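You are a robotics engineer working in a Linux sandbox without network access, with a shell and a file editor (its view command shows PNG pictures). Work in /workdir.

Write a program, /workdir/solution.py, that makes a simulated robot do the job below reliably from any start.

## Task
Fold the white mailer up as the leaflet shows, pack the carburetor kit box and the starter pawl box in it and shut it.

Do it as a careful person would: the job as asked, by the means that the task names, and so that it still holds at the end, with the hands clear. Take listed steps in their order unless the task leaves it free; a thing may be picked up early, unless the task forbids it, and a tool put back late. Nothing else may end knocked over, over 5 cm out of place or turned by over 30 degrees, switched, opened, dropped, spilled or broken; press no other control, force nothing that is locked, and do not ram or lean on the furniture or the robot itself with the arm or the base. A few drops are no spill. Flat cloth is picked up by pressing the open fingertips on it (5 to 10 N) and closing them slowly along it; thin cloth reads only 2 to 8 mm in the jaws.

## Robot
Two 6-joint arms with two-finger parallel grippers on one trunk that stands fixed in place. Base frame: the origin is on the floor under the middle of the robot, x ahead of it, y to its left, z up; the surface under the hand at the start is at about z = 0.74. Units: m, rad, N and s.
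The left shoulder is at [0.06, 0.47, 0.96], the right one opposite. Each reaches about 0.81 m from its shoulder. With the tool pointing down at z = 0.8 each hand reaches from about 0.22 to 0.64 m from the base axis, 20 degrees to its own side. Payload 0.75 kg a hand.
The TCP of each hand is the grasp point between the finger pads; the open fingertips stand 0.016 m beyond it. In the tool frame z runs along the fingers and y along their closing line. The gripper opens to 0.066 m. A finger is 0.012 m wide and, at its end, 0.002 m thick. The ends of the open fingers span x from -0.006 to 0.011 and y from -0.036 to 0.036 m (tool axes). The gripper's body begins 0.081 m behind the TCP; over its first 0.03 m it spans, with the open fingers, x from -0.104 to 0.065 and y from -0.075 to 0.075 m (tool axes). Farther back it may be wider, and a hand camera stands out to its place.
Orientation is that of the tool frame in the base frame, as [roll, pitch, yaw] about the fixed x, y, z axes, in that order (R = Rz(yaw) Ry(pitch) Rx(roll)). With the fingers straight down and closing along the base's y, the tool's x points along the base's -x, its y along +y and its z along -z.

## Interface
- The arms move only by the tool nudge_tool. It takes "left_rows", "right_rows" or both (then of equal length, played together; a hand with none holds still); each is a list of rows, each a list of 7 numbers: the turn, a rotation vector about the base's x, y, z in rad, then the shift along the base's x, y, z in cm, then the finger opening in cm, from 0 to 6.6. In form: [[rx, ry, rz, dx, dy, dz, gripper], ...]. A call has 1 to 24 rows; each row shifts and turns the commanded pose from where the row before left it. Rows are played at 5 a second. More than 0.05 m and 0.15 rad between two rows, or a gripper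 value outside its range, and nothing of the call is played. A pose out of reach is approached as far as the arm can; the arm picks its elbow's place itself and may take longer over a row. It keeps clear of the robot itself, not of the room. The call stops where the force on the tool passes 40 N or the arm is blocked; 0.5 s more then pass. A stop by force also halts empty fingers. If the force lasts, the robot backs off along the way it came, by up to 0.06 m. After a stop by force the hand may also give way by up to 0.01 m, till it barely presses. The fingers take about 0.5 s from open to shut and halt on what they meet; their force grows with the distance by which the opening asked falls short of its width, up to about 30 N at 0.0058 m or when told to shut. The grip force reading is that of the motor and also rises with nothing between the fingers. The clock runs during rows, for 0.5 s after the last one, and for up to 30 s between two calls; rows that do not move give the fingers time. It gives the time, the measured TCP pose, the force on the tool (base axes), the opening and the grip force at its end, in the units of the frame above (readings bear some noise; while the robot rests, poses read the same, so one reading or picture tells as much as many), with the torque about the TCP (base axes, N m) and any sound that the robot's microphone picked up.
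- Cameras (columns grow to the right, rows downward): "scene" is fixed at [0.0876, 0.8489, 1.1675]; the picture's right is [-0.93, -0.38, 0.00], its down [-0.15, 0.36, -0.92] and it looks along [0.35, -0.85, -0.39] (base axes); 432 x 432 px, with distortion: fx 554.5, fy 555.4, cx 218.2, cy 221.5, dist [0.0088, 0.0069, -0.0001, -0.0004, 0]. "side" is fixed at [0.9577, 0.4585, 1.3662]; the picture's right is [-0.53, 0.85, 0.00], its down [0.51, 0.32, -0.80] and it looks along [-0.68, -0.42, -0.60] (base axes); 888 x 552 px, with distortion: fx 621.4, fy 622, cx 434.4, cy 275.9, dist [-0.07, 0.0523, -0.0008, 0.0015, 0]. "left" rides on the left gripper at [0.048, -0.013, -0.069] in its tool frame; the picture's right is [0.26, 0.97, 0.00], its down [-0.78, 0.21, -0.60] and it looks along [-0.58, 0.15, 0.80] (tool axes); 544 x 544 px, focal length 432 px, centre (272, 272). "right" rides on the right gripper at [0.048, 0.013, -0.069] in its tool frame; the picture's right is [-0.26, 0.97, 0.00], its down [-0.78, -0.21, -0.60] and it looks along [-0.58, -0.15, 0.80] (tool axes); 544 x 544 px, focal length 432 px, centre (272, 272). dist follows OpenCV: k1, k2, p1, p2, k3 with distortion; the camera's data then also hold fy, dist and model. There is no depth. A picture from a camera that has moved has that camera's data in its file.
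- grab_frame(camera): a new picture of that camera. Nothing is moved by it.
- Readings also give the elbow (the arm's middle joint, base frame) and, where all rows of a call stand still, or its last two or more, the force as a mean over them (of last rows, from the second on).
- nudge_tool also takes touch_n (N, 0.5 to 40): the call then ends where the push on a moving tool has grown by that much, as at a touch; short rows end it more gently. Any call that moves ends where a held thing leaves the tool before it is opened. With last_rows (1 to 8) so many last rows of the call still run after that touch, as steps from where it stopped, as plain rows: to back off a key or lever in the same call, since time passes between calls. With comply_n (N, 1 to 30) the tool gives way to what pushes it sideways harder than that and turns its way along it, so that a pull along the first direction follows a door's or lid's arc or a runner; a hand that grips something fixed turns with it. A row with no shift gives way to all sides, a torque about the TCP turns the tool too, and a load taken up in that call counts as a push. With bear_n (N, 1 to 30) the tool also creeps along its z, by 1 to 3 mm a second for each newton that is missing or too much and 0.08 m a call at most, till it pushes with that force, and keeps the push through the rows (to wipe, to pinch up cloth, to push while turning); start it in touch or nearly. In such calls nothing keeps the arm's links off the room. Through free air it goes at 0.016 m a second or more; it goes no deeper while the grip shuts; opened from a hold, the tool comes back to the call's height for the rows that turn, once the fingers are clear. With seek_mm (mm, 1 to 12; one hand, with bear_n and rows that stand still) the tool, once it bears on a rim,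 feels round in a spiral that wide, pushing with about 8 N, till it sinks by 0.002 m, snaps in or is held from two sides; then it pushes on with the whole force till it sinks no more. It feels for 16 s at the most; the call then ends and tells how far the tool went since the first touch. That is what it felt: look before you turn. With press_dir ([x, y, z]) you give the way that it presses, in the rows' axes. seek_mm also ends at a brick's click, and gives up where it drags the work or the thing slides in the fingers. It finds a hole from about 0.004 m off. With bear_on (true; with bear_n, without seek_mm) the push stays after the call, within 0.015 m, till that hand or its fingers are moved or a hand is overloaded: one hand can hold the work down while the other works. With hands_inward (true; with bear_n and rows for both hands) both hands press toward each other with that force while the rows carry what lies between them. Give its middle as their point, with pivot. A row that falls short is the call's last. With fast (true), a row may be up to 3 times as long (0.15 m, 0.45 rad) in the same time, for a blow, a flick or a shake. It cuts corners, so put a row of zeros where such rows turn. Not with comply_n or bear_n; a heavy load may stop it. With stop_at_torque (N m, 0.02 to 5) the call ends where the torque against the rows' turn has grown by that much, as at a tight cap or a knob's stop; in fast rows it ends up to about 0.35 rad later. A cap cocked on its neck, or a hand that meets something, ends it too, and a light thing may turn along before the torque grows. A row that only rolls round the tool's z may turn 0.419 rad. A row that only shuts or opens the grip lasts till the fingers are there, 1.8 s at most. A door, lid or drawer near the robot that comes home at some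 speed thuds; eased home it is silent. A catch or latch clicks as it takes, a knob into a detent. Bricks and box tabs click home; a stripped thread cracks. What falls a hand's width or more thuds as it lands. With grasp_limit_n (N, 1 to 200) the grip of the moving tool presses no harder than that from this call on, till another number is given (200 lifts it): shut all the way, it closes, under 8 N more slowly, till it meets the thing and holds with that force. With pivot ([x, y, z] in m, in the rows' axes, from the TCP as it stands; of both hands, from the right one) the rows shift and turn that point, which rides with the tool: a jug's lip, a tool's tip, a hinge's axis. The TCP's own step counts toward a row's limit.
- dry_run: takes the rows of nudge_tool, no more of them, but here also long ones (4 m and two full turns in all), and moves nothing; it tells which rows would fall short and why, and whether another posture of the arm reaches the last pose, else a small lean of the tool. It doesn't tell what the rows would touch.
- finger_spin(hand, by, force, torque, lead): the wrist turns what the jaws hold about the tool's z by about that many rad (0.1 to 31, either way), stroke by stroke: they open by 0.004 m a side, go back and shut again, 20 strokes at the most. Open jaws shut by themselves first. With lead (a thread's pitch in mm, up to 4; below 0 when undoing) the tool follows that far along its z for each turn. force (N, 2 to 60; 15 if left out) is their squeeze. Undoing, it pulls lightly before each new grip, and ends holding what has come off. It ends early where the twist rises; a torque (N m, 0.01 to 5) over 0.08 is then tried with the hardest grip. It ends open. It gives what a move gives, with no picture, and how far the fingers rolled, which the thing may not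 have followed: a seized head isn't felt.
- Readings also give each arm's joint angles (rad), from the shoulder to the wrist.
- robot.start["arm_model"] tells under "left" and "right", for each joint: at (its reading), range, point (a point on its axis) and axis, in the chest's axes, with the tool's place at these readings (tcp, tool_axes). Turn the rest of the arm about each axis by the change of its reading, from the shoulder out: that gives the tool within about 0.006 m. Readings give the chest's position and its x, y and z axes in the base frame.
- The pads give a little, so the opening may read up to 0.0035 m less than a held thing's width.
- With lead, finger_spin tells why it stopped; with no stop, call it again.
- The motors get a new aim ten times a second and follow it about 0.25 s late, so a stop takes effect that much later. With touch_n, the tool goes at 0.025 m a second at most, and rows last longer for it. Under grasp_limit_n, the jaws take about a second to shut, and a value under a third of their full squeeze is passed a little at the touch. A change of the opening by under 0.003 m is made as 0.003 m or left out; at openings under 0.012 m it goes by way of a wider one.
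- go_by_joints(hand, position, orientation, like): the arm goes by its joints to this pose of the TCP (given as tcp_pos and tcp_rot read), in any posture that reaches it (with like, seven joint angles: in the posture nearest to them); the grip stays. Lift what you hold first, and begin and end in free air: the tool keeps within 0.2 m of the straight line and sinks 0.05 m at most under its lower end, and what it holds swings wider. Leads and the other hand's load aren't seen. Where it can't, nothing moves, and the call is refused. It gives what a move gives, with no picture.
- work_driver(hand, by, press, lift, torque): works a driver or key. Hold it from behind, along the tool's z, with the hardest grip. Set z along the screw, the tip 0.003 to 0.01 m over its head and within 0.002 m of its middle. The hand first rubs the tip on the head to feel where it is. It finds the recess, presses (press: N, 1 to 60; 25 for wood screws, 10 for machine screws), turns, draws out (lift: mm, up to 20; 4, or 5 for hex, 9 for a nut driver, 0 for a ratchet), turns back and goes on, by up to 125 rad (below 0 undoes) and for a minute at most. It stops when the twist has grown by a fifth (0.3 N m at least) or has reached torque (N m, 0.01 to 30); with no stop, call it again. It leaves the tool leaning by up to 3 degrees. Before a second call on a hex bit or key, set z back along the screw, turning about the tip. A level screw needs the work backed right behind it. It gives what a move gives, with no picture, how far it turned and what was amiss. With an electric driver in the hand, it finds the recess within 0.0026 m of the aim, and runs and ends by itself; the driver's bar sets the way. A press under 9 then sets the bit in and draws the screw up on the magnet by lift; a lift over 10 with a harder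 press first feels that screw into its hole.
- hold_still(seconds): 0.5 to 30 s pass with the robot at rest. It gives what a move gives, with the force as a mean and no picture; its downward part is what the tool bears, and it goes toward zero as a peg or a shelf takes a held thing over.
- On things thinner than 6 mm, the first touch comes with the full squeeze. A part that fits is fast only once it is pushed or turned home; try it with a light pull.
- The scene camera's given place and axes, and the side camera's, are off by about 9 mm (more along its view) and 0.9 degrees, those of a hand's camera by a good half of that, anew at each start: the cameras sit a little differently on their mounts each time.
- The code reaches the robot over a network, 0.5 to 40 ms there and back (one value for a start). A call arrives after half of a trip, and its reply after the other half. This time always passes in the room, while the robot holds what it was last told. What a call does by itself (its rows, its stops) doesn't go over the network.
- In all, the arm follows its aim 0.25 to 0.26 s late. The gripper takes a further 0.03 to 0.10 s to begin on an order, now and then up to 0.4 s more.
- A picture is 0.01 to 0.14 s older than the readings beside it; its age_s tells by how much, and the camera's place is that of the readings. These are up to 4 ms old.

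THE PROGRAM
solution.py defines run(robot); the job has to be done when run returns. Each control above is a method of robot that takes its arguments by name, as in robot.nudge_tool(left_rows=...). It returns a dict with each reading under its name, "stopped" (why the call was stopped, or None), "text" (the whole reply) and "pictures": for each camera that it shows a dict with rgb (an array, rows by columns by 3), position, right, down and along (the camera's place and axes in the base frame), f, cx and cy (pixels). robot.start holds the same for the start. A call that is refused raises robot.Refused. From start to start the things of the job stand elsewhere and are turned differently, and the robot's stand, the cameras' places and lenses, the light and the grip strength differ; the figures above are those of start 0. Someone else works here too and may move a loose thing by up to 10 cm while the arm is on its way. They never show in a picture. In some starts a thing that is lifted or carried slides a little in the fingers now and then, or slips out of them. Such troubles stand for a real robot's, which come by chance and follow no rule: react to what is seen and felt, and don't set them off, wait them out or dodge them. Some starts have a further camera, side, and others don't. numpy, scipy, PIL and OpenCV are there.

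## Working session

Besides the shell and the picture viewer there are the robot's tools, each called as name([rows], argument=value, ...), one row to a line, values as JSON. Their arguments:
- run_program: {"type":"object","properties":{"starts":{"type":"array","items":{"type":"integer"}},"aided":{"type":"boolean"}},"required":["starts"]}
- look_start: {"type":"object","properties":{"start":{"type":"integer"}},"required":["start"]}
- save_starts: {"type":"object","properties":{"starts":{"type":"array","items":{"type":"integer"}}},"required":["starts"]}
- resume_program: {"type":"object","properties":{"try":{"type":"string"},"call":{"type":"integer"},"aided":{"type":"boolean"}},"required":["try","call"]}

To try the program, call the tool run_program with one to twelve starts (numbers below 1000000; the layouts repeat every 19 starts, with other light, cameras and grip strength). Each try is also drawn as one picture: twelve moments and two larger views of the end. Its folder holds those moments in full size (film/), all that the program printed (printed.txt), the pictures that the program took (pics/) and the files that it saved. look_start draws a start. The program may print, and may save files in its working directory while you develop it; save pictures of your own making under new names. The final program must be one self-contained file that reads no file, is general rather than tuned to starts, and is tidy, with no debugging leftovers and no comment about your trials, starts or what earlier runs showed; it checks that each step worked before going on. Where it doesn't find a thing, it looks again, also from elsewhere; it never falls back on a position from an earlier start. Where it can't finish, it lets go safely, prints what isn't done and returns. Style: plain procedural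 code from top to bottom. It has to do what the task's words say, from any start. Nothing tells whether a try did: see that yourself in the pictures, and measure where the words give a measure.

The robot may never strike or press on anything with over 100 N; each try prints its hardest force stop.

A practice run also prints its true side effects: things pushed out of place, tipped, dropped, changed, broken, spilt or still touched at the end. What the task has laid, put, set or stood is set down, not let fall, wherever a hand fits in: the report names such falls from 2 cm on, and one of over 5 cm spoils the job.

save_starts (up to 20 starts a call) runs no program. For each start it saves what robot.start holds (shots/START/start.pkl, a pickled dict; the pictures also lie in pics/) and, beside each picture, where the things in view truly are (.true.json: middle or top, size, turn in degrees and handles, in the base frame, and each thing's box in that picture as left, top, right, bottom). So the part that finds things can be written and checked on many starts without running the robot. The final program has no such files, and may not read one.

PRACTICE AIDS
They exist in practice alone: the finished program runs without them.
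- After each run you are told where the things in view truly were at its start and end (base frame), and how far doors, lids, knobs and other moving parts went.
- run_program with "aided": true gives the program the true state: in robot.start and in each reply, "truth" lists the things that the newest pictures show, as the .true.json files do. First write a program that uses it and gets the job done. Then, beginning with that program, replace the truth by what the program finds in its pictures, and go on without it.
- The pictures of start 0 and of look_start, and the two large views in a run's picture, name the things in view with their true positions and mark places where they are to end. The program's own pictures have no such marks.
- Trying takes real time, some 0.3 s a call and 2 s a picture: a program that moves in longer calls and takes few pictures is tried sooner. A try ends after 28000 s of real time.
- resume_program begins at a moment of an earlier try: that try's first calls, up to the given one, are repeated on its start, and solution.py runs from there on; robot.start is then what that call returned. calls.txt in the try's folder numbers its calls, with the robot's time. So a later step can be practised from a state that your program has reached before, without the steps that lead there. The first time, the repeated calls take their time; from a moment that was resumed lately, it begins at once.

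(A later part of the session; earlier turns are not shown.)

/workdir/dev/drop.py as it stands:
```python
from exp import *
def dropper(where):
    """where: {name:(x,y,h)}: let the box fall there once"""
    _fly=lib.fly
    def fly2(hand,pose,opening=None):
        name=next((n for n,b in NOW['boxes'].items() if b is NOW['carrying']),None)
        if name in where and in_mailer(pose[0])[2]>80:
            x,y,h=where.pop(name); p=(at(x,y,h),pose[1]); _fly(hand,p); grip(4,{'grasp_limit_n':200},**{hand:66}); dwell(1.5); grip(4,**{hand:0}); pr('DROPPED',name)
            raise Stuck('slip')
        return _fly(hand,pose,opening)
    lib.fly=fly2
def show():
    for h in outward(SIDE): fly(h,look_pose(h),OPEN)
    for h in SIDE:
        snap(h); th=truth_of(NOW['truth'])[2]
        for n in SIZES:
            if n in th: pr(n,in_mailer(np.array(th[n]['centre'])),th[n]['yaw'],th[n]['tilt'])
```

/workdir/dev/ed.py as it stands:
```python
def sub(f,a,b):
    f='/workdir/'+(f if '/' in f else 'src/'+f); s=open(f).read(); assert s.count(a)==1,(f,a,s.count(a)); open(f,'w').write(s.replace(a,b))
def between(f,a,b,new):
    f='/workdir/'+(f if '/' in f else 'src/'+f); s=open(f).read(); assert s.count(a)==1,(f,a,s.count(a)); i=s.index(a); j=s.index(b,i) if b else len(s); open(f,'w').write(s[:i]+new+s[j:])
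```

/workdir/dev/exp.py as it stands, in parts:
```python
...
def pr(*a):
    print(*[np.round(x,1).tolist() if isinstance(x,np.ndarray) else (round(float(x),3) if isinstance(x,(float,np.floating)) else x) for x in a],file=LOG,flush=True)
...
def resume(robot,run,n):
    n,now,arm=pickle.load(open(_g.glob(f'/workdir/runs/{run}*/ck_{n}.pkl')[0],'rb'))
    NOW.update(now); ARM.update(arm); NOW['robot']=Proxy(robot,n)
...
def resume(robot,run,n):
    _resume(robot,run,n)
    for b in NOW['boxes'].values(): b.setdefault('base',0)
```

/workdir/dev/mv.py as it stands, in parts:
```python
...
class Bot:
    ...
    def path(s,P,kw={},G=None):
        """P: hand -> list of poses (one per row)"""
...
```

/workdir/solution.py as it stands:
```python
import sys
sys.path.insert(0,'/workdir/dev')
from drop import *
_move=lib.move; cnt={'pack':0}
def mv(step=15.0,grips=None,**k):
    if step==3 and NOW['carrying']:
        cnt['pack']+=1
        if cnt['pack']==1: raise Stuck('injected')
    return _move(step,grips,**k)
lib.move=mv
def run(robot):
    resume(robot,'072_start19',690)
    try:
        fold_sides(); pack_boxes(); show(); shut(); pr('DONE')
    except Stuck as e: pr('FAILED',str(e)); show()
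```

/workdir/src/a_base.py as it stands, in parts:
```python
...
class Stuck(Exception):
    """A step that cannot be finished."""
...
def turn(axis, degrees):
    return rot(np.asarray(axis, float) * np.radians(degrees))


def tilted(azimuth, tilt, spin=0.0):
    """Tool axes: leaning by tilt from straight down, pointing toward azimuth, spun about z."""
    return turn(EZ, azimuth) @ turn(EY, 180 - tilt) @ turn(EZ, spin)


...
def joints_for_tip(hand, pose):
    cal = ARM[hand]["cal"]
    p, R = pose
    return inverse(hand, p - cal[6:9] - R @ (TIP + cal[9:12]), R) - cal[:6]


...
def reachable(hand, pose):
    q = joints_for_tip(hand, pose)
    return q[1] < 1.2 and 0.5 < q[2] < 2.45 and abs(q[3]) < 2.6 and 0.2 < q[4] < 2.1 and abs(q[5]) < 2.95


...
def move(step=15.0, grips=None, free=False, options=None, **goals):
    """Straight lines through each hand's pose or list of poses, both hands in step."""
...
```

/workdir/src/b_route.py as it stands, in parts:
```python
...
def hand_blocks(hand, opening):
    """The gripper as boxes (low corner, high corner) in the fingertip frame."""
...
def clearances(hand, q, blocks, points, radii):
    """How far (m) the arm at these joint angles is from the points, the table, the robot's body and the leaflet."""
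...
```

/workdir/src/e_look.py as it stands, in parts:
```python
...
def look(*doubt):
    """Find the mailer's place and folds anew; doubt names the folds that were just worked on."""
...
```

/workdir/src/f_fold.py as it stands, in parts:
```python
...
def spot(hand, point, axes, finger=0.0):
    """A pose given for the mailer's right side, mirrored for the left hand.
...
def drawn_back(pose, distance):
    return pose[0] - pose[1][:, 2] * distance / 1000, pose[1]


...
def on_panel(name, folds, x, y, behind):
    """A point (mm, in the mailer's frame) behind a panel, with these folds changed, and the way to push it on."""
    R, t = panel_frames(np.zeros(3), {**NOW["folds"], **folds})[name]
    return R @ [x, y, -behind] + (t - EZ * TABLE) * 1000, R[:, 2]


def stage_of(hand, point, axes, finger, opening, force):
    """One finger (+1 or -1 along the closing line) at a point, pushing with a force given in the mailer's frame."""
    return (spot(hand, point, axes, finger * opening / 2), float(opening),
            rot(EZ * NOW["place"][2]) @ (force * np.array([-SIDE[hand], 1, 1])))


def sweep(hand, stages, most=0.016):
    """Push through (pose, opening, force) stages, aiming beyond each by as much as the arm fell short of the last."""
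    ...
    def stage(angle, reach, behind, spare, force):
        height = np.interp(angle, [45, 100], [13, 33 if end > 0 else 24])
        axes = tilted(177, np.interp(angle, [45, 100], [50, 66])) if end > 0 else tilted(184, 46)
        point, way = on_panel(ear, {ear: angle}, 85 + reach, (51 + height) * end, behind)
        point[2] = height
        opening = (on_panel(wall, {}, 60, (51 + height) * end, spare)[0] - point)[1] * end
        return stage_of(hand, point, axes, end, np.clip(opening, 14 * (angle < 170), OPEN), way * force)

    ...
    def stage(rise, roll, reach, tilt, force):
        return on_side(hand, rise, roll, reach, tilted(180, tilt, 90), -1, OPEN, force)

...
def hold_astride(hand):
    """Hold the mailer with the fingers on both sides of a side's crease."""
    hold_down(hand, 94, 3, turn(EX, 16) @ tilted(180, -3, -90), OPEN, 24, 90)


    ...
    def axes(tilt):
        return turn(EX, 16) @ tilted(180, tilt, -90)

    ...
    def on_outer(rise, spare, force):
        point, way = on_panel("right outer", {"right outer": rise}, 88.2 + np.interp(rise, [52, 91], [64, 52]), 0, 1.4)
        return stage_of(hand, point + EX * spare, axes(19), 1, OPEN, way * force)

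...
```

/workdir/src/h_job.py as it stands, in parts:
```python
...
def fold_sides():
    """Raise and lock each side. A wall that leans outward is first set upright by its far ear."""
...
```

resume_program(try="072_start19", call=687, aided=true)

```text
start 19: the program ran to its end; ended at 1534 s after 178 calls; force stops 3, the hardest at 40 N; side effects: none; picture: runs/074_start19/film.png
truly, at the start (base frame, m): white mailer middle [0.302, 0.092, 0.741], turned -75.0 degrees; carburetor kit box middle [0.374, 0.375, 0.749], turned 40.0 degrees; white mailer inside top [0.306, 0.093, 0.743], turned -75.0 degrees; starter pawl box middle [0.335, -0.19, 0.75], turned -77.0 degrees; white mailer left back ear middle [0.356, 0.219, 0.741], turned to 0.0 degrees (shut 90.0, open 0.0); white mailer left inner wall middle [0.25, 0.283, 0.741], turned to -0.0 degrees (shut 90.0, open 0.0); white mailer left wall top middle [0.26, 0.248, 0.741], turned to -0.0 degrees (shut 90.0, open 0.0); white mailer left lid wing middle [0.439, 0.236, 0.741], turned to 0.0 degrees (shut 90.0, open 0.0); white mailer right front ear middle [0.249, -0.034, 0.741], turned to -0.0 degrees (shut 90.0, open 0.0); white mailer left outer wall middle [0.27, 0.211, 0.741], turned to -0.0 degrees (shut 90.0, open 0.0); white mailer right outer wall middle [0.335, -0.026, 0.741], turned to -0.0 degrees (shut 90.0, open 0.0); white mailer right wall top middle [0.345, -0.063, 0.741], turned to -0.0 degrees (shut 90.0, open 0.0); white mailer right inner wall middle [0.354, -0.098, 0.741], turned to -0.0 degrees (shut 90.0, open 0.0); white mailer front wall middle [0.22, 0.07, 0.741], turned to 0.0 degrees (shut 90.0, open 0.0); white mailer right back ear middle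 [0.412, 0.011, 0.741], turned to 0.0 degrees (shut 90.0, open 0.0); white mailer back wall middle [0.386, 0.115, 0.741], turned to -0.0 degrees (shut 90.0, open 0.0)
truly, at the end (base frame, m): white mailer middle [0.368, -0.009, 0.741], turned -89.0 degrees; carburetor kit box middle [0.45, 0.375, 0.749], turned -90.0 degrees; white mailer inside top [0.372, -0.009, 0.743], turned -89.0 degrees; starter pawl box middle [0.531, -0.249, 0.75], turned -86.0 degrees; white mailer left lid wing middle [0.416, 0.094, 0.86], turned to 0.0 degrees (shut 90.0, open 0.0); white mailer right lid wing middle [0.418, -0.111, 0.86], turned to 1.1 degrees (shut 90.0, open 0.0); white mailer right wall top middle [0.369, -0.094, 0.811], turned to 82.3 degrees (shut 90.0, open 0.0); white mailer left inner wall middle [0.366, 0.133, 0.792], turned to 24.2 degrees (shut 90.0, open 0.0); white mailer tuck flap middle [0.416, -0.008, 0.941], turned to 0.0 degrees (shut 90.0, open 0.0); white mailer left front ear middle [0.338, 0.078, 0.775], turned to 83.9 degrees (shut 90.0, open 0.0); white mailer right front ear middle [0.339, -0.094, 0.775], turned to 89.5 degrees (shut 90.0, open 0.0); white mailer right outer wall middle [0.369, -0.097, 0.776], turned to 89.6 degrees (shut 90.0, open 0.0); white mailer right inner wall middle [0.369, -0.09, 0.778], turned to 97.1 degrees (shut 90.0, open 0.0); white mailer left wall top middle [0.366, 0.147, 0.759], turned to 79.1 degrees (shut 90.0, open 0.0); white mailer lid middle [0.417, -0.008, 0.86], turned to -0.1 degrees (shut 90.0, open 0.0); white mailer left outer wall middle [0.367, 0.114, 0.748], turned to 11.2 degrees (shut 90.0, open 0.0)
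truly, parts that move: white mailer left back ear turns from 90 (shut) to 0 (open) degrees: 0 at the start, 0 to 170.7 on the way, 82.9 at the end; white mailer left inner wall turns from 90 (shut) to 0 (open) degrees: -0 at the start, -15.5 to 51.7 on the way, 24.2 at the end; white mailer left wall top turns from 90 (shut) to 0 (open) degrees: -0 at the start, -0 to 157.3 on the way, 79.1 at the end; white mailer left lid wing turns from 90 (shut) to 0 (open) degrees: 0 at the start, 0 to 0 on the way, 0 at the end; white mailer right front ear turns from 90 (shut) to 0 (open) degrees: -0 at the start, -0 to 99.1 on the way, 89.5 at the end; white mailer left outer wall turns from 90 (shut) to 0 (open) degrees: -0 at the start, -1.9 to 90.9 on the way, 11.2 at the end; white mailer right outer wall turns from 90 (shut) to 0 (open) degrees: -0 at the start, -0 to 90.6 on the way, 89.6 at the end; white mailer right wall top turns from 90 (shut) to 0 (open) degrees: -0 at the start, -0 to 94.4 on the way, 82.3 at the end
While trying to fold the left outer: the left hand was held up.
While trying to fold the left outer: the left hand was held up.
```

```bash
cd /workdir; cut -c1-220 runs/074_start19/log.txt | head -64
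```

```text
  ('STEP', 'set the mailer straight') RT=95 LI=24 RO=90 RI=85 LT=58 front=90 LFE=90 LO=51 RFE=90 |d 1 1 1 1 t0
  2.1 r:(32,-52,47.5) e(0,-1,-0) F[5,-2,2] RFE=90 RT=82 RI=97 RO=90 front=90 RBE=90 back=89 LFE=91 LBE=91 LO=51 |d -33 -1 1 1 t0
  slid r:(34,-51,48.1) e(2,-0,0) F[8,-5,-1] RFE=90 RT=82 RI=97 RO=90 front=90 RBE=90 back=89 LFE=91 LBE=91 LO=51 |d -31 0 2 -0 t0
  ('fit', 0.025, np.float64(0.64)) LI=17 LT=54 RT=82 LFE=91 LO=51 RFE=90 front=90 RO=90 |d -31 0 1 1 t0
LOOK 703 [360, 31, -90] moved [0, 31, 0] front=90 back=90 LFE=92 LBE=90 LO=52 LT=32 LI=40 RFE=90 RBE=90 RO=90 RT=90 RI=90 ERR LI+23 LT-22[0, 0, 1]
  ('STEP', 'set the mailer straight') LI=17 LT=54 RT=82 LFE=91 LO=51 RFE=90 front=90 RO=90 |d -0 0 1 1 t0
  2.1 r:(33,-51,47.6) e(1,1,-0) F[7,-5,1] front=90 RFE=90 RT=82 RI=97 RO=90 back=89 LFE=91 LBE=91 LO=51 LI=17 |d -0 0 2 -0 t0
  slid r:(31,-51,47.9) e(-1,0,0) F[-9,4,-3] front=90 RFE=90 RT=82 RI=97 RO=90 back=89 LFE=91 LBE=91 LO=51 LI=17 |d -2 1 2 -0 t0
  ('fit', 0.025, np.float64(0.64)) LI=17 LT=54 RT=82 LFE=91 RFE=90 LO=51 RO=90 RI=97 |d -2 -0 1 -0 t0
LOOK 716 [360, 2, -90] moved [0, 2, 0] front=90 back=90 LFE=92 LBE=90 LO=51 LT=38 LI=35 RFE=90 RBE=90 RO=90 RT=90 RI=90 ERR LI+18 LT-16[0, 0, 0]
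  ('STEP', 'fold the left outer') LI=17 LT=54 RT=82 LFE=91 RFE=90 LO=51 RO=90 RI=97 |d -0 -0 1 -0 t0
  66 l:(-123,1,104.9) e(-1,0,0) F[-4,-2,1] RO=90 RI=97 RFE=90 RBE=90 LI=17 RT=82 LT=54 LO=58 LFE=91 LBE=91 front=90 |d -1 2 1 -0 t0
  66 l:(-71,4,88.4) e(1,2,2) F[-6,-3,1] RO=90 LI=19 RI=97 RFE=90 RBE=90 LT=66 RT=82 LO=74 LFE=91 LBE=91 |d -1 2 1 -0 t0
  66 l:(-83,2,76.9) e(2,5,11) F[-3,-3,16] RO=90 RI=97 LI=3.6 RFE=90 RBE=90 LT=103 RT=82 LFE=88 LO=61 LBE=91 front=90 |d -1 2 1 -0 t0
  66 l:(-62,3,81.4) e(3,11,21) F[-14,-7,22] RO=90 RI=97 LI=-15 RFE=90 RBE=90 LT=108 RT=82 LFE=117 LO=79 LBE=108 |d -1 2 1 -0 t0
STOPPED stopped in row 2 (left hand): the force on the tool passed its limit at 40 N (the readings are from 
  ('STUCK', 'the left hand was held up') RO=90 RI=97 RFE=90 RBE=90 LT=97 RT=82 LFE=115 LO=87 LBE=115 |d -1 2 1 -0 t0
GBJ left None
GBJ right None
  ('fit', 0.025, np.float64(0.63)) RT=82 LT=59 RFE=90 LFE=99 RO=90 RI=97 LO=51 |d 4 1 1 1 t0
LOOK 739 [360, -1, -89] moved [0, -3, 1] front=90 back=90 LFE=99 LBE=97 LO=51 LT=40 LI=21 RFE=90 RBE=90 RO=90 RT=90 RI=90 ERR LI+21 LT-19[1, -1, 0]
  ('STEP', 'fold the left outer') RT=82 LT=59 RFE=90 LFE=99 RO=90 RI=97 LO=51 |d 1 1 1 0 t0
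  66 l:(-131,2,110.5) e(-0,1,1) F[-4,-4,1] RO=90 RI=97 RFE=90 RBE=90 RT=82 LT=59 LO=58 LFE=99 front=90 LBE=99 |d -2 3 1 0 t0
  66 l:(-77,1,96.1) e(0,0,1) F[-6,-2,1] RO=90 RI=97 LI=4.4 RFE=90 RBE=90 LT=73 RT=82 LFE=99 LO=74 LBE=99 |d -2 3 1 0 t0
  66 l:(-83,-1,75.9) e(2,1,9) F[-5,-5,18] RO=90 RI=97 LI=-12 RFE=90 RBE=90 LT=116 RT=82 LFE=99 LO=63 LBE=99 front=90 |d -2 3 1 0 t0
  66 l:(-62,-1,81.6) e(3,5,20) F[-16,-10,24] RO=90 RI=97 LI=-16 RFE=90 RBE=90 LT=107 RT=82 LFE=124 LO=81 LBE=117 |d -2 3 1 0 t0
STOPPED stopped in row 3 (left hand): the force on the tool passed its limit at 40 N (the readings are from 
  ('STUCK', 'the left hand was held up') RO=90 RI=97 RFE=90 RBE=90 LT=96 RT=82 LFE=107 LO=90 LBE=120 |d -2 3 1 0 t0
GBJ left None
GBJ right None
  ('fit', 0.025, np.float64(0.62)) LT=63 RT=82 LFE=99 RFE=90 LO=51 RO=90 RI=97 |d -0 3 1 0 t0
LOOK 762 [363, 0, -89] moved [3, 1, 0] front=90 back=90 LFE=99 LBE=98 LO=51 LT=51 LI=14 RFE=90 RBE=90 RO=90 RT=90 RI=90 ERR LI+14 LT-12[0, -1, 0]
  ('STEP', 'fold the left outer') LT=63 RT=82 LFE=99 RFE=90 LO=51 RO=90 RI=97 |d 1 0 1 -0 t0
  66 l:(-128,1,107.6) e(-0,0,-1) F[-4,-3,0] RO=90 RI=97 RFE=90 RT=82 LT=63 LO=58 LFE=99 front=90 LBE=99 back=89 |d -1 2 1 -0 t0
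  66 l:(-76,2,93.6) e(0,1,-0) F[-5,-2,2] RO=90 RI=97 LI=4.3 RFE=90 LT=76 RT=82 LO=72 LFE=99 LBE=99 front=90 |d -1 2 1 -0 t0
  66 l:(-83,1,72.2) e(1,3,5) F[-1,-2,12] RO=90 RI=97 RFE=90 RT=82 LFE=95 LT=113 LBE=99 LO=46 front=90 back=89 |d -1 2 1 -0 t0
  66 l:(-76,5,73.0) e(-12,13,8) F[-20,-8,21] RO=90 RI=97 LI=-7 RFE=90 RT=82 LT=119 LFE=121 LBE=119 LO=48 front=90 |d 1 3 1 -1 t0
  66 l:(-47,-9,61.7) e(0,3,3) F[-5,-3,4] RO=90 RI=97 RFE=90 LI=12 LFE=171 RT=82 LT=127 LO=58 front=89 LBE=171 back=89 |d 3 3 1 -1 t0
  61 l:(-70,0,39.1) e(2,-2,1) F[-4,-4,3] RO=90 RI=97 RFE=90 LFE=150 LI=13 RT=82 LBE=150 LO=26 LT=144 front=89 back=89 |d 3 3 1 -1 t0
  43 l:(-70,5,27.9) e(2,2,4) F[-5,-1,5] RO=90 RI=97 RFE=90 LFE=140 LI=13 LBE=138 RT=82 LO=18 LT=151 front=89 back=89 |d 3 3 1 -1 t0
  ('pinch', 0.0) l:(-81,2,18.7) e(1,2,3) F[6,4,-2] RO=90 RI=97 RFE=89 LI=16 LFE=157 LO=18 LBE=134 RT=82 LT=156 front=88 back=89 |d 3 3 1 -1 t0
  (10, 0.0) l:(-87,1,12.2) e(1,4,4) F[-2,-1,6] RO=90 RI=97 LI=20 RFE=89 LO=16 LFE=169 LBE=130 RT=82 LT=155 front=88 back=89 |d 3 3 1 -1 t0
  (6, 0.0) l:(-87,1,12.1) e(1,3,4) F[-2,-1,6] RO=90 RI=97 LI=20 RFE=89 LO=16 LFE=169 LBE=130 RT=82 LT=155 front=88 back=89 |d 3 3 1 -1 t0
  (3, 0.0) l:(-87,1,12.1) e(1,3,4) F[-2,0,6] RO=90 RI=97 LI=20 RFE=89 LO=16 LFE=169 LBE=130 RT=82 LT=155 front=88 back=89 |d 3 3 1 -1 t0
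  (2, 0.0) l:(-87,1,12.0) e(1,3,4) F[-2,0,6] RO=90 RI=97 LI=20 RFE=89 LO=16 LFE=169 LBE=130 RT=82 LT=155 front=88 back=89 |d 3 3 1 -1 t0
  ('pinch', 0.0) l:(-81,3,18.9) e(1,3,3) F[7,5,-3] RO=90 RI=97 RFE=89 LFE=155 LI=21 LBE=123 LO=11 RT=82 LT=155 front=88 back=89 |d 3 3 1 -1 t0
  (10, 0.0) l:(-87,4,11.5) e(1,5,4) F[-3,-1,5] RO=90 RI=97 RFE=89 LI=20 LO=12 LFE=164 LBE=124 RT=82 LT=155 front=88 back=89 |d 3 3 1 -1 t0
  (6, 0.0) l:(-87,4,11.4) e(1,5,4) F[-3,-2,5] RO=90 RI=97 RFE=89 LI=20 LO=12 LFE=164 LBE=124 RT=82 LT=155 front=88 back=89 |d 3 3 1 -1 t0
  (3, 0.0) l:(-87,4,11.4) e(1,5,4) F[-5,0,4] RO=90 RI=97 RFE=89 LI=20 LO=12 LFE=164 LBE=124 RT=82 LT=155 front=88 back=89 |d 3 3 1 -1 t0
  (2, 0.0) l:(-87,4,11.4) e(1,5,4) F[-3,-2,5] RO=90 RI=97 RFE=89 LI=20 LO=12 LFE=164 LBE=124 RT=82 LT=155 front=88 back=89 |d 3 3 1 -1 t0
  ('pinch', 0.0) l:(-81,3,17.8) e(1,3,2) F[7,4,-3] RO=90 RI=97 RFE=89 LFE=156 LI=20 LBE=120 LO=9 RT=82 LT=155 front=88 back=89 |d 3 3 1 -1 t0
  (10, 0.0) l:(-90,1,6.0) e(2,6,5) F[0,-1,8] RO=90 RI=97 RFE=89 LI=26 LBE=111 LFE=172 RT=82 LT=154 front=87 back=89 |d 3 3 1 -1 t0
  (6, 0.0) l:(-90,1,6.0) e(2,6,5) F[0,-1,8] RO=90 RI=97 RFE=89 LI=26 LBE=111 LFE=172 RT=82 LT=154 front=87 back=89 |d 3 3 1 -1 t0
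  (3, 0.0) l:(-90,1,6.0) e(2,6,5) F[-1,0,9] RO=90 RI=97 RFE=89 LI=26 LBE=111 LFE=172 RT=82 LT=154 front=87 back=89 |d 3 3 1 -1 t0
  (2, 0.0) l:(-90,1,6.0) e(2,6,5) F[-1,-1,9] RO=90 RI=97 RFE=89 LI=26 LBE=111 LFE=172 RT=82 LT=154 front=87 back=89 |d 3 3 1 -1 t0
  ('pinch', 0.0) l:(-81,2,18.6) e(1,2,3) F[6,4,-3] RO=90 RI=97 RFE=89 LFE=155 LBE=117 LI=24 LO=7 RT=82 LT=154 front=88 back=89 |d 3 3 1 -1 t0
  (10, 0.0) l:(-92,1,6.3) e(-0,5,5) F[0,1,7] RO=90 RI=97 LI=26 RFE=89 LBE=111 LFE=172 RT=82 LT=154 front=87 back=89 |d 3 3 1 -1 t0
  (6, 0.0) l:(-92,1,6.3) e(-0,5,5) F[0,1,8] RO=90 RI=97 LI=26 RFE=89 LBE=111 LFE=172 RT=82 LT=154 front=87 back=89 |d 3 3 1 -1 t0
  (3, 0.0) l:(-92,1,6.2) e(-0,5,5) F[-1,0,7] RO=90 RI=97 LI=26 RFE=89 LBE=111 LFE=172 RT=82 LT=154 front=87 back=89 |d 3 3 1 -1 t0
  (2, 0.0) l:(-92,1,6.2) e(-0,5,5) F[1,1,8] RO=90 RI=97 LI=26 RFE=89 LBE=111 LFE=172 RT=82 LT=154 front=87 back=89 |d 3 3 1 -1 t0
  out l:(-81,-21,100.6) e(1,2,3) F[2,2,-3] RT=82 RFE=89 RI=97 RO=90 LFE=114 LBE=115 front=88 LI=23 LO=4.5 |d 5 2 1 -1 t0
  ('fit', 0.025, np.float64(0.63)) RT=82 RFE=89 LFE=114 RO=90 RI=97 LT=154 RBE=90 LI=23 |d 5 2 1 -1 t0
LOOK 813 [365, -5, -91] moved [2, -5, -1] front=88 back=90 LFE=114 LBE=114 LT=132 LI=47 RFE=90 RBE=90 RO=90 RT=90 RI=90 ERR LT-23 LI+24[0, 0, 0]
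  ('STEP', 'fold the left outer') RT=82 RFE=89 LFE=114 RO=90 RI=97 LT=154 RBE=90 LI=23 |d -0 0 1 0 t0
```

```bash
cd /workdir; cp bak/src_072/f_fold.py src/f_fold.py; python - <<'E'
import sys; sys.path.insert(0,'dev')
from ed import *
between('f_fold.py','    def on_outer(rise, spare, force):','    clicks = NOW["clicks"]\n    for force in (9, 9, 14, 14)','''    def astride(rise, roll, force):
        point, way = on_panel("right outer", {"right outer": rise}, 142, 0, 1.4)
        return stage_of(hand, point, axes(np.clip(194 - rise - roll, 14, 72)), 1, OPEN, way * force)

    risen, rolled = NOW["folds"][hand + " outer"], NOW["folds"][hand + " top"] + NOW["folds"][hand + " inner"]
    hold_astride(OTHER[hand])
    if rolled < 48:
        start = stage(38, 20, 52, 12, OPEN, 0)[0]
        fly(hand, (start[0] + (spot(hand, (12, 0, 0), axes(0))[0] - at(0, 0, 0)), start[1]), OPEN)
        rows = ((62, 30, 52, 15, OPEN, 1.5), (88, 36, 52, 18, OPEN, 2), (92, 55, 48, 18, OPEN, 3),
                (92, 76, 45, 16, OPEN, 3.5), (92, 98, 48, 14, None, 3))
        sweep(hand, [stage(*row) for row in rows])
    else:  # an inner half that is half rolled no longer lifts the outer one, so a finger goes on each
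        start = astride(risen - 6, rolled, 0)[0]
        fly(hand, drawn_back(start, 50), OPEN)
        move(free=True, step=10, **{hand: start})
        sweep(hand, [astride(rise, rolled, 2) for rise in (60, 70, 80, 91) if rise > risen] + [astride(91, 90, 3)])
    sweep(hand, [stage(91, 120, 52, 11, None, 3), stage(90, 145, 56, 8, None, 2)])
''')
E
cd dev; cat > /tmp/t.py <<'E'
from exp import *
n,now,arm=pickle.load(open('/workdir/runs/072_start19/ck_650.pkl','rb')); NOW.update(now); ARM.update(arm)
for hand in SIDE:
  for rise,roll in ((45,55),(45,70),(60,70),(75,70),(91,70),(91,90)):
    point, way = on_panel("right outer", {"right outer": rise}, 142, 0, 1.4)
    ax=turn(EX, 16) @ tilted(180, np.clip(194 - rise - roll, 14, 72), -90)
    pose=stage_of(hand, point, ax, 1, OPEN, way*0)[0]
    q=joints_for_tip(hand,pose); p=drawn_back(pose,50)
    print(hand,rise,roll,q.round(2),reachable(hand,pose),reachable(hand,p),clearances(hand,q,hand_blocks(hand,66),np.zeros((1,3)),np.zeros(1)).round(3))
E
cat dp; PYTHONPATH=. python /tmp/t.py
```

```text
#!/bin/bash
cd /workdir/dev; PYTHONPATH=.:$PYTHONPATH python "$@"Traceback (most recent call last):
  File "/tmp/t.py", line 1, in <module>
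    from exp import *
  File "/workdir/dev/exp.py", line 1, in <module>
    from lib import *
  File "/workdir/dev/lib.py", line 2, in <module>
    for _f in sorted(_g.glob('/workdir/src/[a-y]_*.py')): exec(compile(open(_f).read(),_f,'exec'),globals())
                                                          ~~~~^^^^^^^^^^^^^^^^^^^^^^^^^^^^^^^^^^^^^^^^^^^^^^
  File "/workdir/src/a_base.py", line 11, in <module>
    import cv2
ModuleNotFoundError: No module named 'cv2'
```

```bash
cd /workdir/dev; ./dp /tmp/t.py
```

```text
left 45 55 [0.52 0.65 2.22 2.04 1.1  1.55] True True [0.943 0.013 0.033 0.258]
left 45 70 [0.52 0.65 2.22 2.04 1.1  1.55] True True [0.943 0.013 0.033 0.258]
left 60 70 [0.6  0.54 2.23 2.07 0.88 1.64] True True [0.963 0.03  0.034 0.267]
left 75 70 [0.75 0.43 2.16 1.99 0.48 1.89] True True [0.988 0.04  0.036 0.279]
left 91 70 [0.89 0.43 1.98 0.93 0.18 3.07] False False [1.    0.044 0.039 0.288]
left 91 90 [ 1.01  0.51  1.74 -0.21  0.51 -2.02] True True [1.    0.046 0.036 0.292]
right 45 55 [0.5  0.66 2.22 2.08 1.14 1.41] True True [0.942 0.013 0.031 0.26 ]
right 45 70 [0.5  0.66 2.22 2.08 1.14 1.41] True True [0.942 0.013 0.031 0.26 ]
right 60 70 [0.59 0.55 2.22 2.11 0.92 1.51] True True [0.962 0.03  0.032 0.269]
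right 75 70 [0.73 0.44 2.15 2.02 0.51 1.76] True True [0.987 0.04  0.034 0.28 ]
right 91 70 [0.88 0.43 1.97 0.93 0.21 2.96] False False [1.    0.044 0.037 0.289]
right 91 90 [ 0.99  0.52  1.73 -0.19  0.55 -2.14] True True [1.    0.046 0.036 0.292]
```

```bash
cd /workdir; cp bak/src_072/f_fold.py src/f_fold.py; python - <<'E'
import sys; sys.path.insert(0,'dev')
from ed import *
between('f_fold.py','    def on_outer(rise, spare, force):','    clicks = NOW["clicks"]\n    for force in (9, 9, 14, 14)','''    def on_outer(rise):
        point, way = on_panel("right outer", {"right outer": rise}, 142, 0, 1.4)
        return stage_of(hand, point, axes(19), 1, OPEN, way * 2)

    rolled = NOW["folds"][hand + " top"] + NOW["folds"][hand + " inner"]
    if rolled < 48:
        start, *stages = [stage(*row) for row in (
            (38, 20, 52, 12, OPEN, 0), (62, 30, 52, 15, OPEN, 1.5), (88, 36, 52, 18, OPEN, 2),
            (92, 55, 48, 18, OPEN, 3), (92, 76, 45, 16, OPEN, 3.5), (92, 98, 48, 14, None, 3))]
    else:  # an inner half that is half rolled no longer lifts the outer one all the way: the other finger does
        start, *stages = [stage(rise, roll, 44, 19, OPEN, force) for rise, roll, force in (
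            (44, rolled - 10, 0), (62, rolled + 4, 1.5), (75, max(rolled, 88), 2))] + [on_outer(80), on_outer(91)]
    hold_astride(OTHER[hand])
    fly(hand, (start[0][0] + spot(hand, (12, 0, 0), axes(0))[0] - at(0, 0, 0), start[0][1]), OPEN)
    sweep(hand, stages)
    sweep(hand, [stage(91, 120, 52, 11, None, 3), stage(90, 145, 56, 8, None, 2)])
''')
E
sed -i 's/        fold_sides(); pack_boxes/        NOW["place"][:2]=[0.355,0.0]; look(); fold_sides(); pack_boxes/' solution.py; tail -6 solution.py
```

```text
lib.move=mv
def run(robot):
    resume(robot,'072_start19',690)
    try:
        NOW["place"][:2]=[0.355,0.0]; look(); fold_sides(); pack_boxes(); show(); shut(); pr('DONE')
    except Stuck as e: pr('FAILED',str(e)); show()
```

resume_program(try="072_start19", call=687, aided=true)

```text
start 19: the program ran to its end; ended at 1729 s after 282 calls; force stops 0; side effects: none; picture: runs/075_start19/film.png
truly, at the start (base frame, m): white mailer middle [0.302, 0.092, 0.741], turned -75.0 degrees; carburetor kit box middle [0.374, 0.375, 0.749], turned 40.0 degrees; white mailer inside top [0.306, 0.093, 0.743], turned -75.0 degrees; starter pawl box middle [0.335, -0.19, 0.75], turned -77.0 degrees; white mailer left back ear middle [0.356, 0.219, 0.741], turned to 0.0 degrees (shut 90.0, open 0.0); white mailer left inner wall middle [0.25, 0.283, 0.741], turned to -0.0 degrees (shut 90.0, open 0.0); white mailer left wall top middle [0.26, 0.248, 0.741], turned to -0.0 degrees (shut 90.0, open 0.0); white mailer left lid wing middle [0.439, 0.236, 0.741], turned to 0.0 degrees (shut 90.0, open 0.0); white mailer right front ear middle [0.249, -0.034, 0.741], turned to -0.0 degrees (shut 90.0, open 0.0); white mailer left outer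 wall middle [0.27, 0.211, 0.741], turned to -0.0 degrees (shut 90.0, open 0.0); white mailer right outer wall middle [0.335, -0.026, 0.741], turned to -0.0 degrees (shut 90.0, open 0.0); white mailer right wall top middle [0.345, -0.063, 0.741], turned to -0.0 degrees (shut 90.0, open 0.0); white mailer right inner wall middle [0.354, -0.098, 0.741], turned to -0.0 degrees (shut 90.0, open 0.0); white mailer front wall middle [0.22, 0.07, 0.741], turned to 0.0 degrees (shut 90.0, open 0.0); white mailer right back ear middle [0.412, 0.011, 0.741], turned to 0.0 degrees (shut 90.0, open 0.0); white mailer back wall middle [0.386, 0.115, 0.741], turned to -0.0 degrees (shut 90.0, open 0.0)
truly, at the end (base frame, m): white mailer middle [0.357, -0.004, 0.741], turned -88.0 degrees; white mailer left wall top middle [0.355, 0.082, 0.811], turned to 84.3 degrees (shut 90.0, open 0.0); white mailer right wall top middle [0.359, -0.089, 0.811], turned to 82.2 degrees (shut 90.0, open 0.0); white mailer left front ear middle [0.325, 0.081, 0.775], turned to 89.5 degrees (shut 90.0, open 0.0); white mailer right front ear middle [0.33, -0.089, 0.775], turned to 89.5 degrees (shut 90.0, open 0.0); white mailer left outer wall middle [0.354, 0.085, 0.776], turned to 89.6 degrees (shut 90.0, open 0.0); white mailer left lid wing middle [0.357, 0.07, 0.783], turned to 98.9 degrees (shut 90.0, open 0.0); white mailer left inner wall middle [0.355, 0.078, 0.778], turned to 95.1 degrees (shut 90.0, open 0.0); white mailer right lid wing middle [0.361, -0.076, 0.783], turned to 99.2 degrees (shut 90.0, open 0.0); white mailer right outer wall middle [0.359, -0.092, 0.776], turned to 89.6 degrees (shut 90.0, open 0.0); white mailer right inner wall middle [0.359, -0.085, 0.778],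 turned to 97.1 degrees (shut 90.0, open 0.0); white mailer lid middle [0.357, -0.004, 0.808], turned to 91.3 degrees (shut 90.0, open 0.0); white mailer front wall middle [0.305, -0.005, 0.776], turned to 89.3 degrees (shut 90.0, open 0.0); white mailer tuck flap middle [0.308, -0.005, 0.775], turned to 88.3 degrees (shut 90.0, open 0.0); white mailer back wall middle [0.408, -0.002, 0.776], turned to 91.1 degrees (shut 90.0, open 0.0)
truly, parts that move: white mailer left back ear turns from 90 (shut) to 0 (open) degrees: 0 at the start, 0 to 92 on the way, 89.5 at the end; white mailer left inner wall turns from 90 (shut) to 0 (open) degrees: -0 at the start, -0 to 109.7 on the way, 95.1 at the end; white mailer left wall top turns from 90 (shut) to 0 (open) degrees: -0 at the start, -0 to 99.3 on the way, 84.3 at the end; white mailer left lid wing turns from 90 (shut) to 0 (open) degrees: 0 at the start, 0 to 172 on the way, 98.9 at the end; white mailer right front ear turns from 90 (shut) to 0 (open) degrees: -0 at the start, -0 to 89.5 on the way, 89.5 at the end; white mailer left outer wall turns from 90 (shut) to 0 (open) degrees: -0 at the start, -0 to 90.4 on the way, 89.6 at the end; white mailer right outer wall turns from 90 (shut) to 0 (open) degrees: -0 at the start, -0 to 89.7 on the way, 89.6 at the end; white mailer right wall top turns from 90 (shut) to 0 (open) degrees: -0 at the start, -0 to 82.2 on the way, 82.2 at the end
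While trying to pack the carburetor kit box: the left hand was stopped on its way.
While trying to pack the carburetor kit box: injected.
```

```bash
cd /workdir; cut -c1-200 runs/075_start19/log.txt | head -90
```

```text
  ('fit', 0.025, np.float64(0.63)) LI=17 RT=82 LT=54 RFE=90 LFE=91 RO=90 RI=97 LO=51 |d -4 2 1 4 t0
  ('STEP', 'fold the left outer') LI=17 RT=82 LT=54 RFE=90 LFE=91 RO=90 RI=97 LO=51 |d 1 -0 1 0 t0
  66 l:(-114,3,92.8) e(4,1,5) F[-5,-4,2] RO=90 RI=97 RFE=90 LI=17 RBE=90 LT=57 RT=82 LO=65 LFE=91 LBE=91 front=90 |d -2 2 1 0 t0
  66 l:(-92,3,76.9) e(4,1,4) F[-5,-3,3] RO=90 RI=97 LT=70 LI=20 RFE=90 RBE=90 RT=82 LO=73 LFE=91 LBE=91 front=90 |d -2 2 1 0 t0
  66 l:(-62,-2,70.4) e(3,2,4) F[-6,-3,1] RO=90 LI=20 RI=97 LT=65 RFE=90 RBE=90 RT=82 LO=89 LFE=91 LBE=91 front=90 |d -2 2 1 0 t0
  66 l:(-60,-1,65.3) e(-2,5,2) F[-11,-2,6] RO=90 LI=20 RI=97 LT=69 RFE=90 RBE=90 LO=90 RT=82 LFE=91 LBE=91 front=90 |d -2 2 1 0 t0
  61 l:(-65,2,43.2) e(6,0,5) F[-5,-1,3] RO=90 LI=26 RI=97 LT=90 RFE=90 LO=90 LFE=92 RBE=90 LBE=92 RT=82 front=90 back=89 |d -1 2 1 0 t0
  43 l:(-71,6,28.5) e(5,4,7) F[-6,-2,5] LI=41 RO=90 LO=90 RI=97 LFE=92 LT=99 RFE=90 RBE=90 LBE=92 RT=82 front=90 back=89 |d -1 3 1 0 t0
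   TIGHT left ['mv:9'] 7
  ('pinch', 8.5) l:(-86,7,18.9) e(-4,7,3) F[4,4,-6] LO=90 LI=110 RO=90 RI=97 LFE=90 RFE=90 LBE=90 RBE=90 LT=70 RT=82 front=90 back=89 |d -0 3 1 -1 t0
  (10, 8.7) l:(-86,7,18.4) e(7,4,10) F[3,1,8] LO=90 LI=107 RO=90 RI=97 LFE=90 RFE=90 LBE=90 RBE=90 LT=73 RT=82 front=90 back=89 |d -0 3 1 -1 t0
  (6, 9.0) l:(-86,7,18.0) e(7,4,10) F[2,1,7] LO=90 LI=102 RO=90 RI=97 LFE=90 RFE=90 LBE=90 RBE=90 LT=78 RT=82 front=90 back=89 |d -0 2 1 -1 t0
  (3, 9.2) l:(-86,5,15.2) e(7,2,7) F[1,1,3] LO=90 LI=101 RO=90 RI=97 LFE=90 RFE=90 LBE=90 RBE=90 LT=80 RT=82 front=90 back=89 |d -0 2 1 -1 t0
SOUND ['heard: click']
  (2, 9.2) l:(-86,5,15.2) e(7,2,7) F[1,0,4] LO=90 LI=100 RO=90 RI=97 LFE=90 RFE=90 LBE=90 RBE=90 LT=80 RT=82 front=90 back=89 |d -0 2 1 -1 t0
  top l:(-80,0,67.9) e(14,8,16) F[8,5,8] LT=83 RO=90 RI=97 RFE=90 RBE=90 LI=96 LO=90 RT=82 LFE=89 LBE=89 front=90 |d -0 2 1 -1 t0
  out l:(-80,1,124.7) e(3,1,3) F[0,0,-4] RT=82 LT=84 RFE=90 RI=97 RO=90 RBE=90 LI=96 LO=90 LFE=90 |d 2 1 1 0 t0
  ('fit', 0.025, np.float64(0.65)) RT=82 LT=84 LFE=90 RFE=90 LO=90 RO=90 RI=97 LI=96 |d 2 1 1 0 t0
LOOK 733 [357, 3, -89] moved [1, -2, 0] front=90 back=90 LFE=90 LBE=90 LO=90 LT=90 LI=90 RFE=90 RBE=90 RO=90 RT=90 RI=90 ERR [0, 0, 1]
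  ('STEP', 'pack the carburetor kit box') LT=84 RT=82 LFE=90 RFE=90 LO=90 RO=90 LI=96 RI=97 |d -0 0 1 1 t0
  ('box', 'carb', np.float64(0.018), 0, np.float64(0.88)) LT=84 LO=90 RT=82 LI=96 LBE=90 RO=90 RFE=90 RI=97 |d -0 0 1 1 t0
  ('box', 'carb', np.float64(0.018), 0, np.float64(0.87)) LT=84 LO=90 LBE=90 LI=96 RT=82 RO=90 RFE=90 RI=97 |d -0 0 1 1 t0
BOX carb [445.9, 376.0, 749.1] 90.043
  ('box', 'carb', np.float64(0.018), 0, np.float64(0.83)) LBE=90 LO=90 LT=84 LI=96 RT=82 RO=90 RFE=90 RI=97 back=89 |d -0 0 1 1 t0
  ('hover', [-1.6, -0.4, -0.0], np.float64(-0.0)) LBE=90 LO=90 LT=84 LI=96 RT=82 RO=90 RFE=90 RI=97 back=89 |d -0 0 1 1 t0
  50.6 l:(-370,93,4.8) e(1,-1,-1) F[0,1,4] LBE=90 LO=90 LI=96 LT=84 RT=82 RO=90 RFE=90 RI=97 back=89 |d -0 0 1 1 t0
STOPPED stopped in row 5 (left hand): the held thing left the tool; the commanded pose is now the measured o
GBJ left None
GBJ right None
  ('STUCK', 'the left hand was stopped on its way') LT=84 LBE=90 LO=90 LI=96 back=89 RT=82 RO=90 RFE=90 |d -0 0 1 1 t0
GBJ left None
GBJ right None
  ('fit', 0.025, np.float64(0.65)) LT=84 RT=82 LFE=90 RFE=90 LO=90 LI=96 RO=90 RI=97 |d -0 0 1 1 t0
LOOK 759 [357, 3, -89] moved [0, 0, 0] front=90 back=90 LFE=90 LBE=90 LO=89 LT=90 LI=90 RFE=90 RBE=90 RO=90 RT=90 RI=90 ERR [0, 0, 1]
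  ('STEP', 'pack the carburetor kit box') LT=84 RT=82 LFE=90 RFE=90 LO=90 LI=96 RO=90 RI=97 |d -0 0 1 1 t0
  ('box', 'carb', np.float64(0.018), 0, np.float64(0.75)) LT=84 LO=90 LBE=90 LI=96 RT=82 RO=90 RFE=90 back=89 |d -0 0 1 1 t0
  ('box', 'carb', np.float64(0.018), 0, np.float64(0.77)) LT=84 LO=90 LBE=90 LI=96 RT=82 back=89 RO=90 RFE=90 |d -0 0 1 1 t0
BOX carb [471.4, 332.7, 749.1] 70.667
  ('box', 'carb', np.float64(0.018), 0, np.float64(0.81)) LBE=90 LO=90 LT=84 LI=96 back=89 RT=82 RO=90 RFE=90 |d -0 0 1 1 t0
  ('hover', [-1.6, -0.0, -0.3], np.float64(0.001)) LBE=90 LO=90 LT=84 LI=96 back=89 RT=82 RO=90 RFE=90 |d -0 0 1 1 t0
  50.6 l:(-330,116,2.3) e(-2,-2,-3) F[-2,-2,2] LBE=90 LO=90 LI=96 LT=84 back=89 RT=82 RO=90 RFE=90 RI=97 |d -0 0 1 1 t0
  ('in jaws', [1.0, -0.0, 0.7, -16.4], np.float64(0.79)) LT=84 front=90 LI=96 back=89 LO=90 LBE=90 RT=82 RI=97 RFE=90 |d -0 0 1 1 t0
  ('STUCK', 'injected') front=90 LI=96 back=89 LO=90 LBE=90 LT=84 RI=97 RFE=90 RO=90 RT=82 |d -0 0 1 1 t0
GBJ left None
GBJ right None
  ('fit', 0.025, np.float64(0.65)) LT=84 RT=82 LFE=90 RFE=90 LO=90 LI=96 RO=90 RI=97 |d -0 0 1 1 t0
LOOK 791 [357, 3, -89] moved [0, 0, 0] front=90 back=90 LFE=90 LBE=90 LO=90 LT=90 LI=90 RFE=90 RBE=90 RO=90 RT=90 RI=90 ERR [0, 0, 1]
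  ('STEP', 'pack the carburetor kit box') LT=84 RT=82 LFE=90 RFE=90 LO=90 LI=96 RO=90 RI=97 |d -0 0 1 1 t0
  ('box', 'carb', np.float64(0.018), 0, np.float64(0.77)) LT=84 LO=90 LI=96 LBE=90 RT=82 RO=90 RFE=90 RI=97 |d -0 0 1 1 t0
  ('box', 'carb', np.float64(0.018), 0, np.float64(0.77)) LT=84 LO=90 LBE=90 LI=96 RT=82 back=89 RO=90 RFE=90 |d -0 0 1 1 t0
BOX carb [469.6, 333.9, 749.1] 70.908
  ('box', 'carb', np.float64(0.018), 0, np.float64(0.82)) LBE=90 LO=90 LT=84 LI=96 RT=82 back=89 RO=90 RFE=90 RI=97 |d -0 0 1 1 t0
  ('hover', [-1.5, 0.2, -0.3], np.float64(0.002)) LBE=90 LO=90 LT=84 LI=96 RT=82 back=89 RO=90 RFE=90 RI=97 |d -0 0 1 1 t0
  50.6 l:(-330,116,4.8) e(-1,-0,-1) F[-1,-3,3] LBE=90 LO=90 LI=96 LT=84 RT=82 back=89 RO=90 RFE=90 RI=97 |d -0 0 1 1 t0
  ('in jaws', [0.6, -0.1, -1.3, -11.6], np.float64(0.78)) LT=84 front=90 LI=96 back=89 LO=90 LBE=90 RT=82 RI=97 RFE=90 |d -0 0 1 1 t0
  50.6 l:(-29,2,8.7) e(-2,-1,0) F[-6,-3,5] front=90 LI=96 LO=90 back=89 LBE=90 LT=84 RI=97 RFE=90 RO=90 RT=82 |d -0 0 1 1 t0
  ('box', 'carb', np.float64(0.018), 0, np.float64(0.84)) LT=84 front=90 LI=96 LO=90 back=89 LBE=90 RT=82 RI=97 RFE=90 |d -0 0 1 1 t0
  ('laid', [-29.1, 1.9, 10.2]) LT=84 front=90 LI=96 LO=90 back=89 LBE=90 RT=82 RI=97 RFE=90 |d -0 0 1 1 t0
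  out l:(-26,-26,112.1) e(1,-1,3) F[8,4,-2] LT=84 front=90 LI=96 LO=90 LBE=90 back=89 RT=82 RI=97 RFE=90 |d -0 0 1 1 t0
  ('fit', 0.025, np.float64(0.65)) LT=84 RT=82 LFE=90 RFE=90 LO=90 LI=96 RO=90 RI=97 |d -0 0 1 1 t0
LOOK 821 [357, 3, -89] moved [0, 0, 0] front=90 back=90 LFE=90 LBE=90 LO=90 LT=90 LI=90 RFE=90 RBE=90 RO=90 RT=90 RI=90 ERR [1, 0, 1]
  ('STEP', 'pack the starter pawl box') LT=84 RT=82 LFE=90 RFE=90 LO=90 LI=96 RO=90 RI=97 |d -0 1 1 1 t0
  ('box', 'star', np.float64(0.02), 0, np.float64(0.75)) RT=82 RO=90 RI=97 back=89 LT=84 LO=90 front=90 LFE=90 |d -0 1 1 1 t0
  ('box', 'star', np.float64(0.02), 0, np.float64(0.72)) RT=82 RO=90 RI=97 back=89 front=90 LT=84 LO=90 LFE=90 |d -0 1 1 1 t0
BOX star [529.0, -245.8, 750.3] 94.613
  ('box', 'star', np.float64(0.02), 0, np.float64(0.77)) RT=82 RO=90 RI=97 back=89 LT=84 front=90 LO=90 |d -0 1 1 1 t0
  ('hover', [-0.7, 0.6, -0.4], np.float64(-0.005)) RT=82 RO=90 RI=97 back=89 LT=84 front=90 LO=90 |d -0 1 1 1 t0
  40.7 r:(251,167,5.8) e(1,-0,-2) F[-2,3,3] RO=90 RI=97 RT=82 back=89 LT=84 front=90 LO=90 LFE=90 |d -0 1 1 1 t0
  ('in jaws', [0.5, 0.2, -0.8, -23.9], np.float64(0.78)) RT=82 RI=97 RO=90 front=90 back=89 LT=84 LI=96 LFE=90 LO=90 |d -0 1 1 1 t0
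  40.7 r:(34,3,10.3) e(1,1,-0) F[-1,1,2] RI=97 RO=90 front=90 back=89 RT=82 LI=96 LFE=90 LO=90 LBE=90 LT=84 |d -0 1 1 1 t0
  ('box', 'star', np.float64(0.02), 0, np.float64(0.69)) RT=82 RI=97 front=90 RO=90 back=89 LT=84 LI=96 LFE=90 LO=90 |d 1 1 1 1 t0
  ('laid', [19.2, 3.2, 10.1]) RT=82 RI=97 front=90 RO=90 back=89 LT=84 LI=96 LFE=90 LO=90 |d 1 1 1 1 t0
  out r:(31,-26,113.0) e(-2,-1,2) F[-8,4,-1] RT=82 front=90 RI=97 RO=90 back=89 LT=84 LI=96 LFE=90 LO=90 |d 1 1 1 1 t0
  ('fit', 0.025, np.float64(0.65)) LT=84 RT=82 LFE=90 RFE=90 LO=90 LI=96 RO=90 RI=97 |d 1 1 1 1 t0
LOOK 854 [357, 2, -89] moved [0, -1, 0] front=90 back=90 LFE=90 LBE=90 LO=90 LT=90 LI=90 RFE=90 RBE=90 RO=90 RT=90 RI=90 ERR [1, 0, 0]
carburetor kit box [-27.1, 6.5, 12.0] -179.0 0
starter pawl box [34.9, 8.2, 13.0] 0.0 0
carburetor kit box [-27.1, 6.5, 12.0] -179.0 0
starter pawl box [34.9, 8.2, 13.0] 0.0 0
  ('STEP', 'fold the flap') LT=84 RT=82 LFE=90 RFE=90 LO=90 LI=96 RO=90 RI=97 |d -0 1 1 0 t0
   TIGHT left ['mv:9'] 2
  2.1 r:(55,55,211.6) e(-0,1,-0) F[3,-6,2] LO=90 LI=96 LBE=90 LFE=90 LT=84 back=90 front=90 RT=82 |d 3 3 1 0 t0
  2.3 r:(55,31,207.3) e(0,-2,1) F[-3,4,-4] LO=90 LI=96 LBE=90 LFE=90 LT=84 flap=22 lid=4.4 back=90 front=90 RT=82 |d 3 3 1 0 t0
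  2.3 r:(55,15,192.5) e(-0,-2,1) F[0,1,4] LO=90 LI=96 LBE=90 LFE=90 LT=84 flap=53 lid=4.0 back=90 front=90 RT=82 |d 3 3 1 0 t0
  2.1 r:(55,9,171.1) e(-0,-2,0) F[2,-1,4] LO=90 LI=96 LBE=90 LFE=90 LT=84 flap=85 lid=3.9 RT=82 back=90 front=90 |d 3 3 1 0 t0
  2.1 r:(55,15,150.3) e(-0,-1,1) F[3,-5,5] LO=90 LI=96 LBE=90 LFE=90 LT=84 flap=115 RT=82 back=90 front=90 |d 3 3 1 0 t0
  2.1 r:(55,28,134.5) e(-0,-4,1) F[4,-7,3] LO=90 LI=96 LBE=90 LFE=90 RW=-18 LT=84 flap=144 RT=82 lid=4.2 RI=97 RO=90 |d 3 4 1 0 t0
  out r:(127,13,179.7) e(2,1,2) F[-2,4,-4] LT=84 RW=-7 LFE=90 LI=96 LO=90 LBE=90 flap=76 RT=82 front=90 RO=90 |d 1 3 1 1 t0
  ('fit', 0.025, np.float64(0.62)) flap=76 RW=-7 LT=84 RT=82 LFE=90 RFE=90 LO=90 LI=96 RO=90 RI=97 |d 1 3 1 1 t0
LOOK 884 [360, 1, -88] moved [2, 0, 1] front=90 back=90 flap=75 LFE=90 LBE=90 LO=90 LT=90 LI=90 RFE=90 RBE=90 RO=90 RT=90 RI=90 ERR [0, 0, 0]
```

```bash
cd /workdir; cat > solution.py <<'E'
import sys
sys.path.insert(0,'/workdir/dev')
from drop import *
_move=lib.move; cnt={'right':0,'left':0}
def mv(step=15.0,grips=None,**k):
    if step==6 and grips and 'left' in grips and 55<grips['left']<64 and NOW['folds']['left outer']>30 and not cnt['left']:
        cnt['left']=1; _move(step,grips,**k); raise Stuck('injected')
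    return _move(step,grips,**k)
lib.move=mv
def run(robot):
    resume(robot,'072_start19',574)
    try:
        look('right top','right inner'); fold_sides(); pr('DONE')
    except Stuck as e: pr('FAILED',str(e)); show()
E
```

```text
(no output)
```

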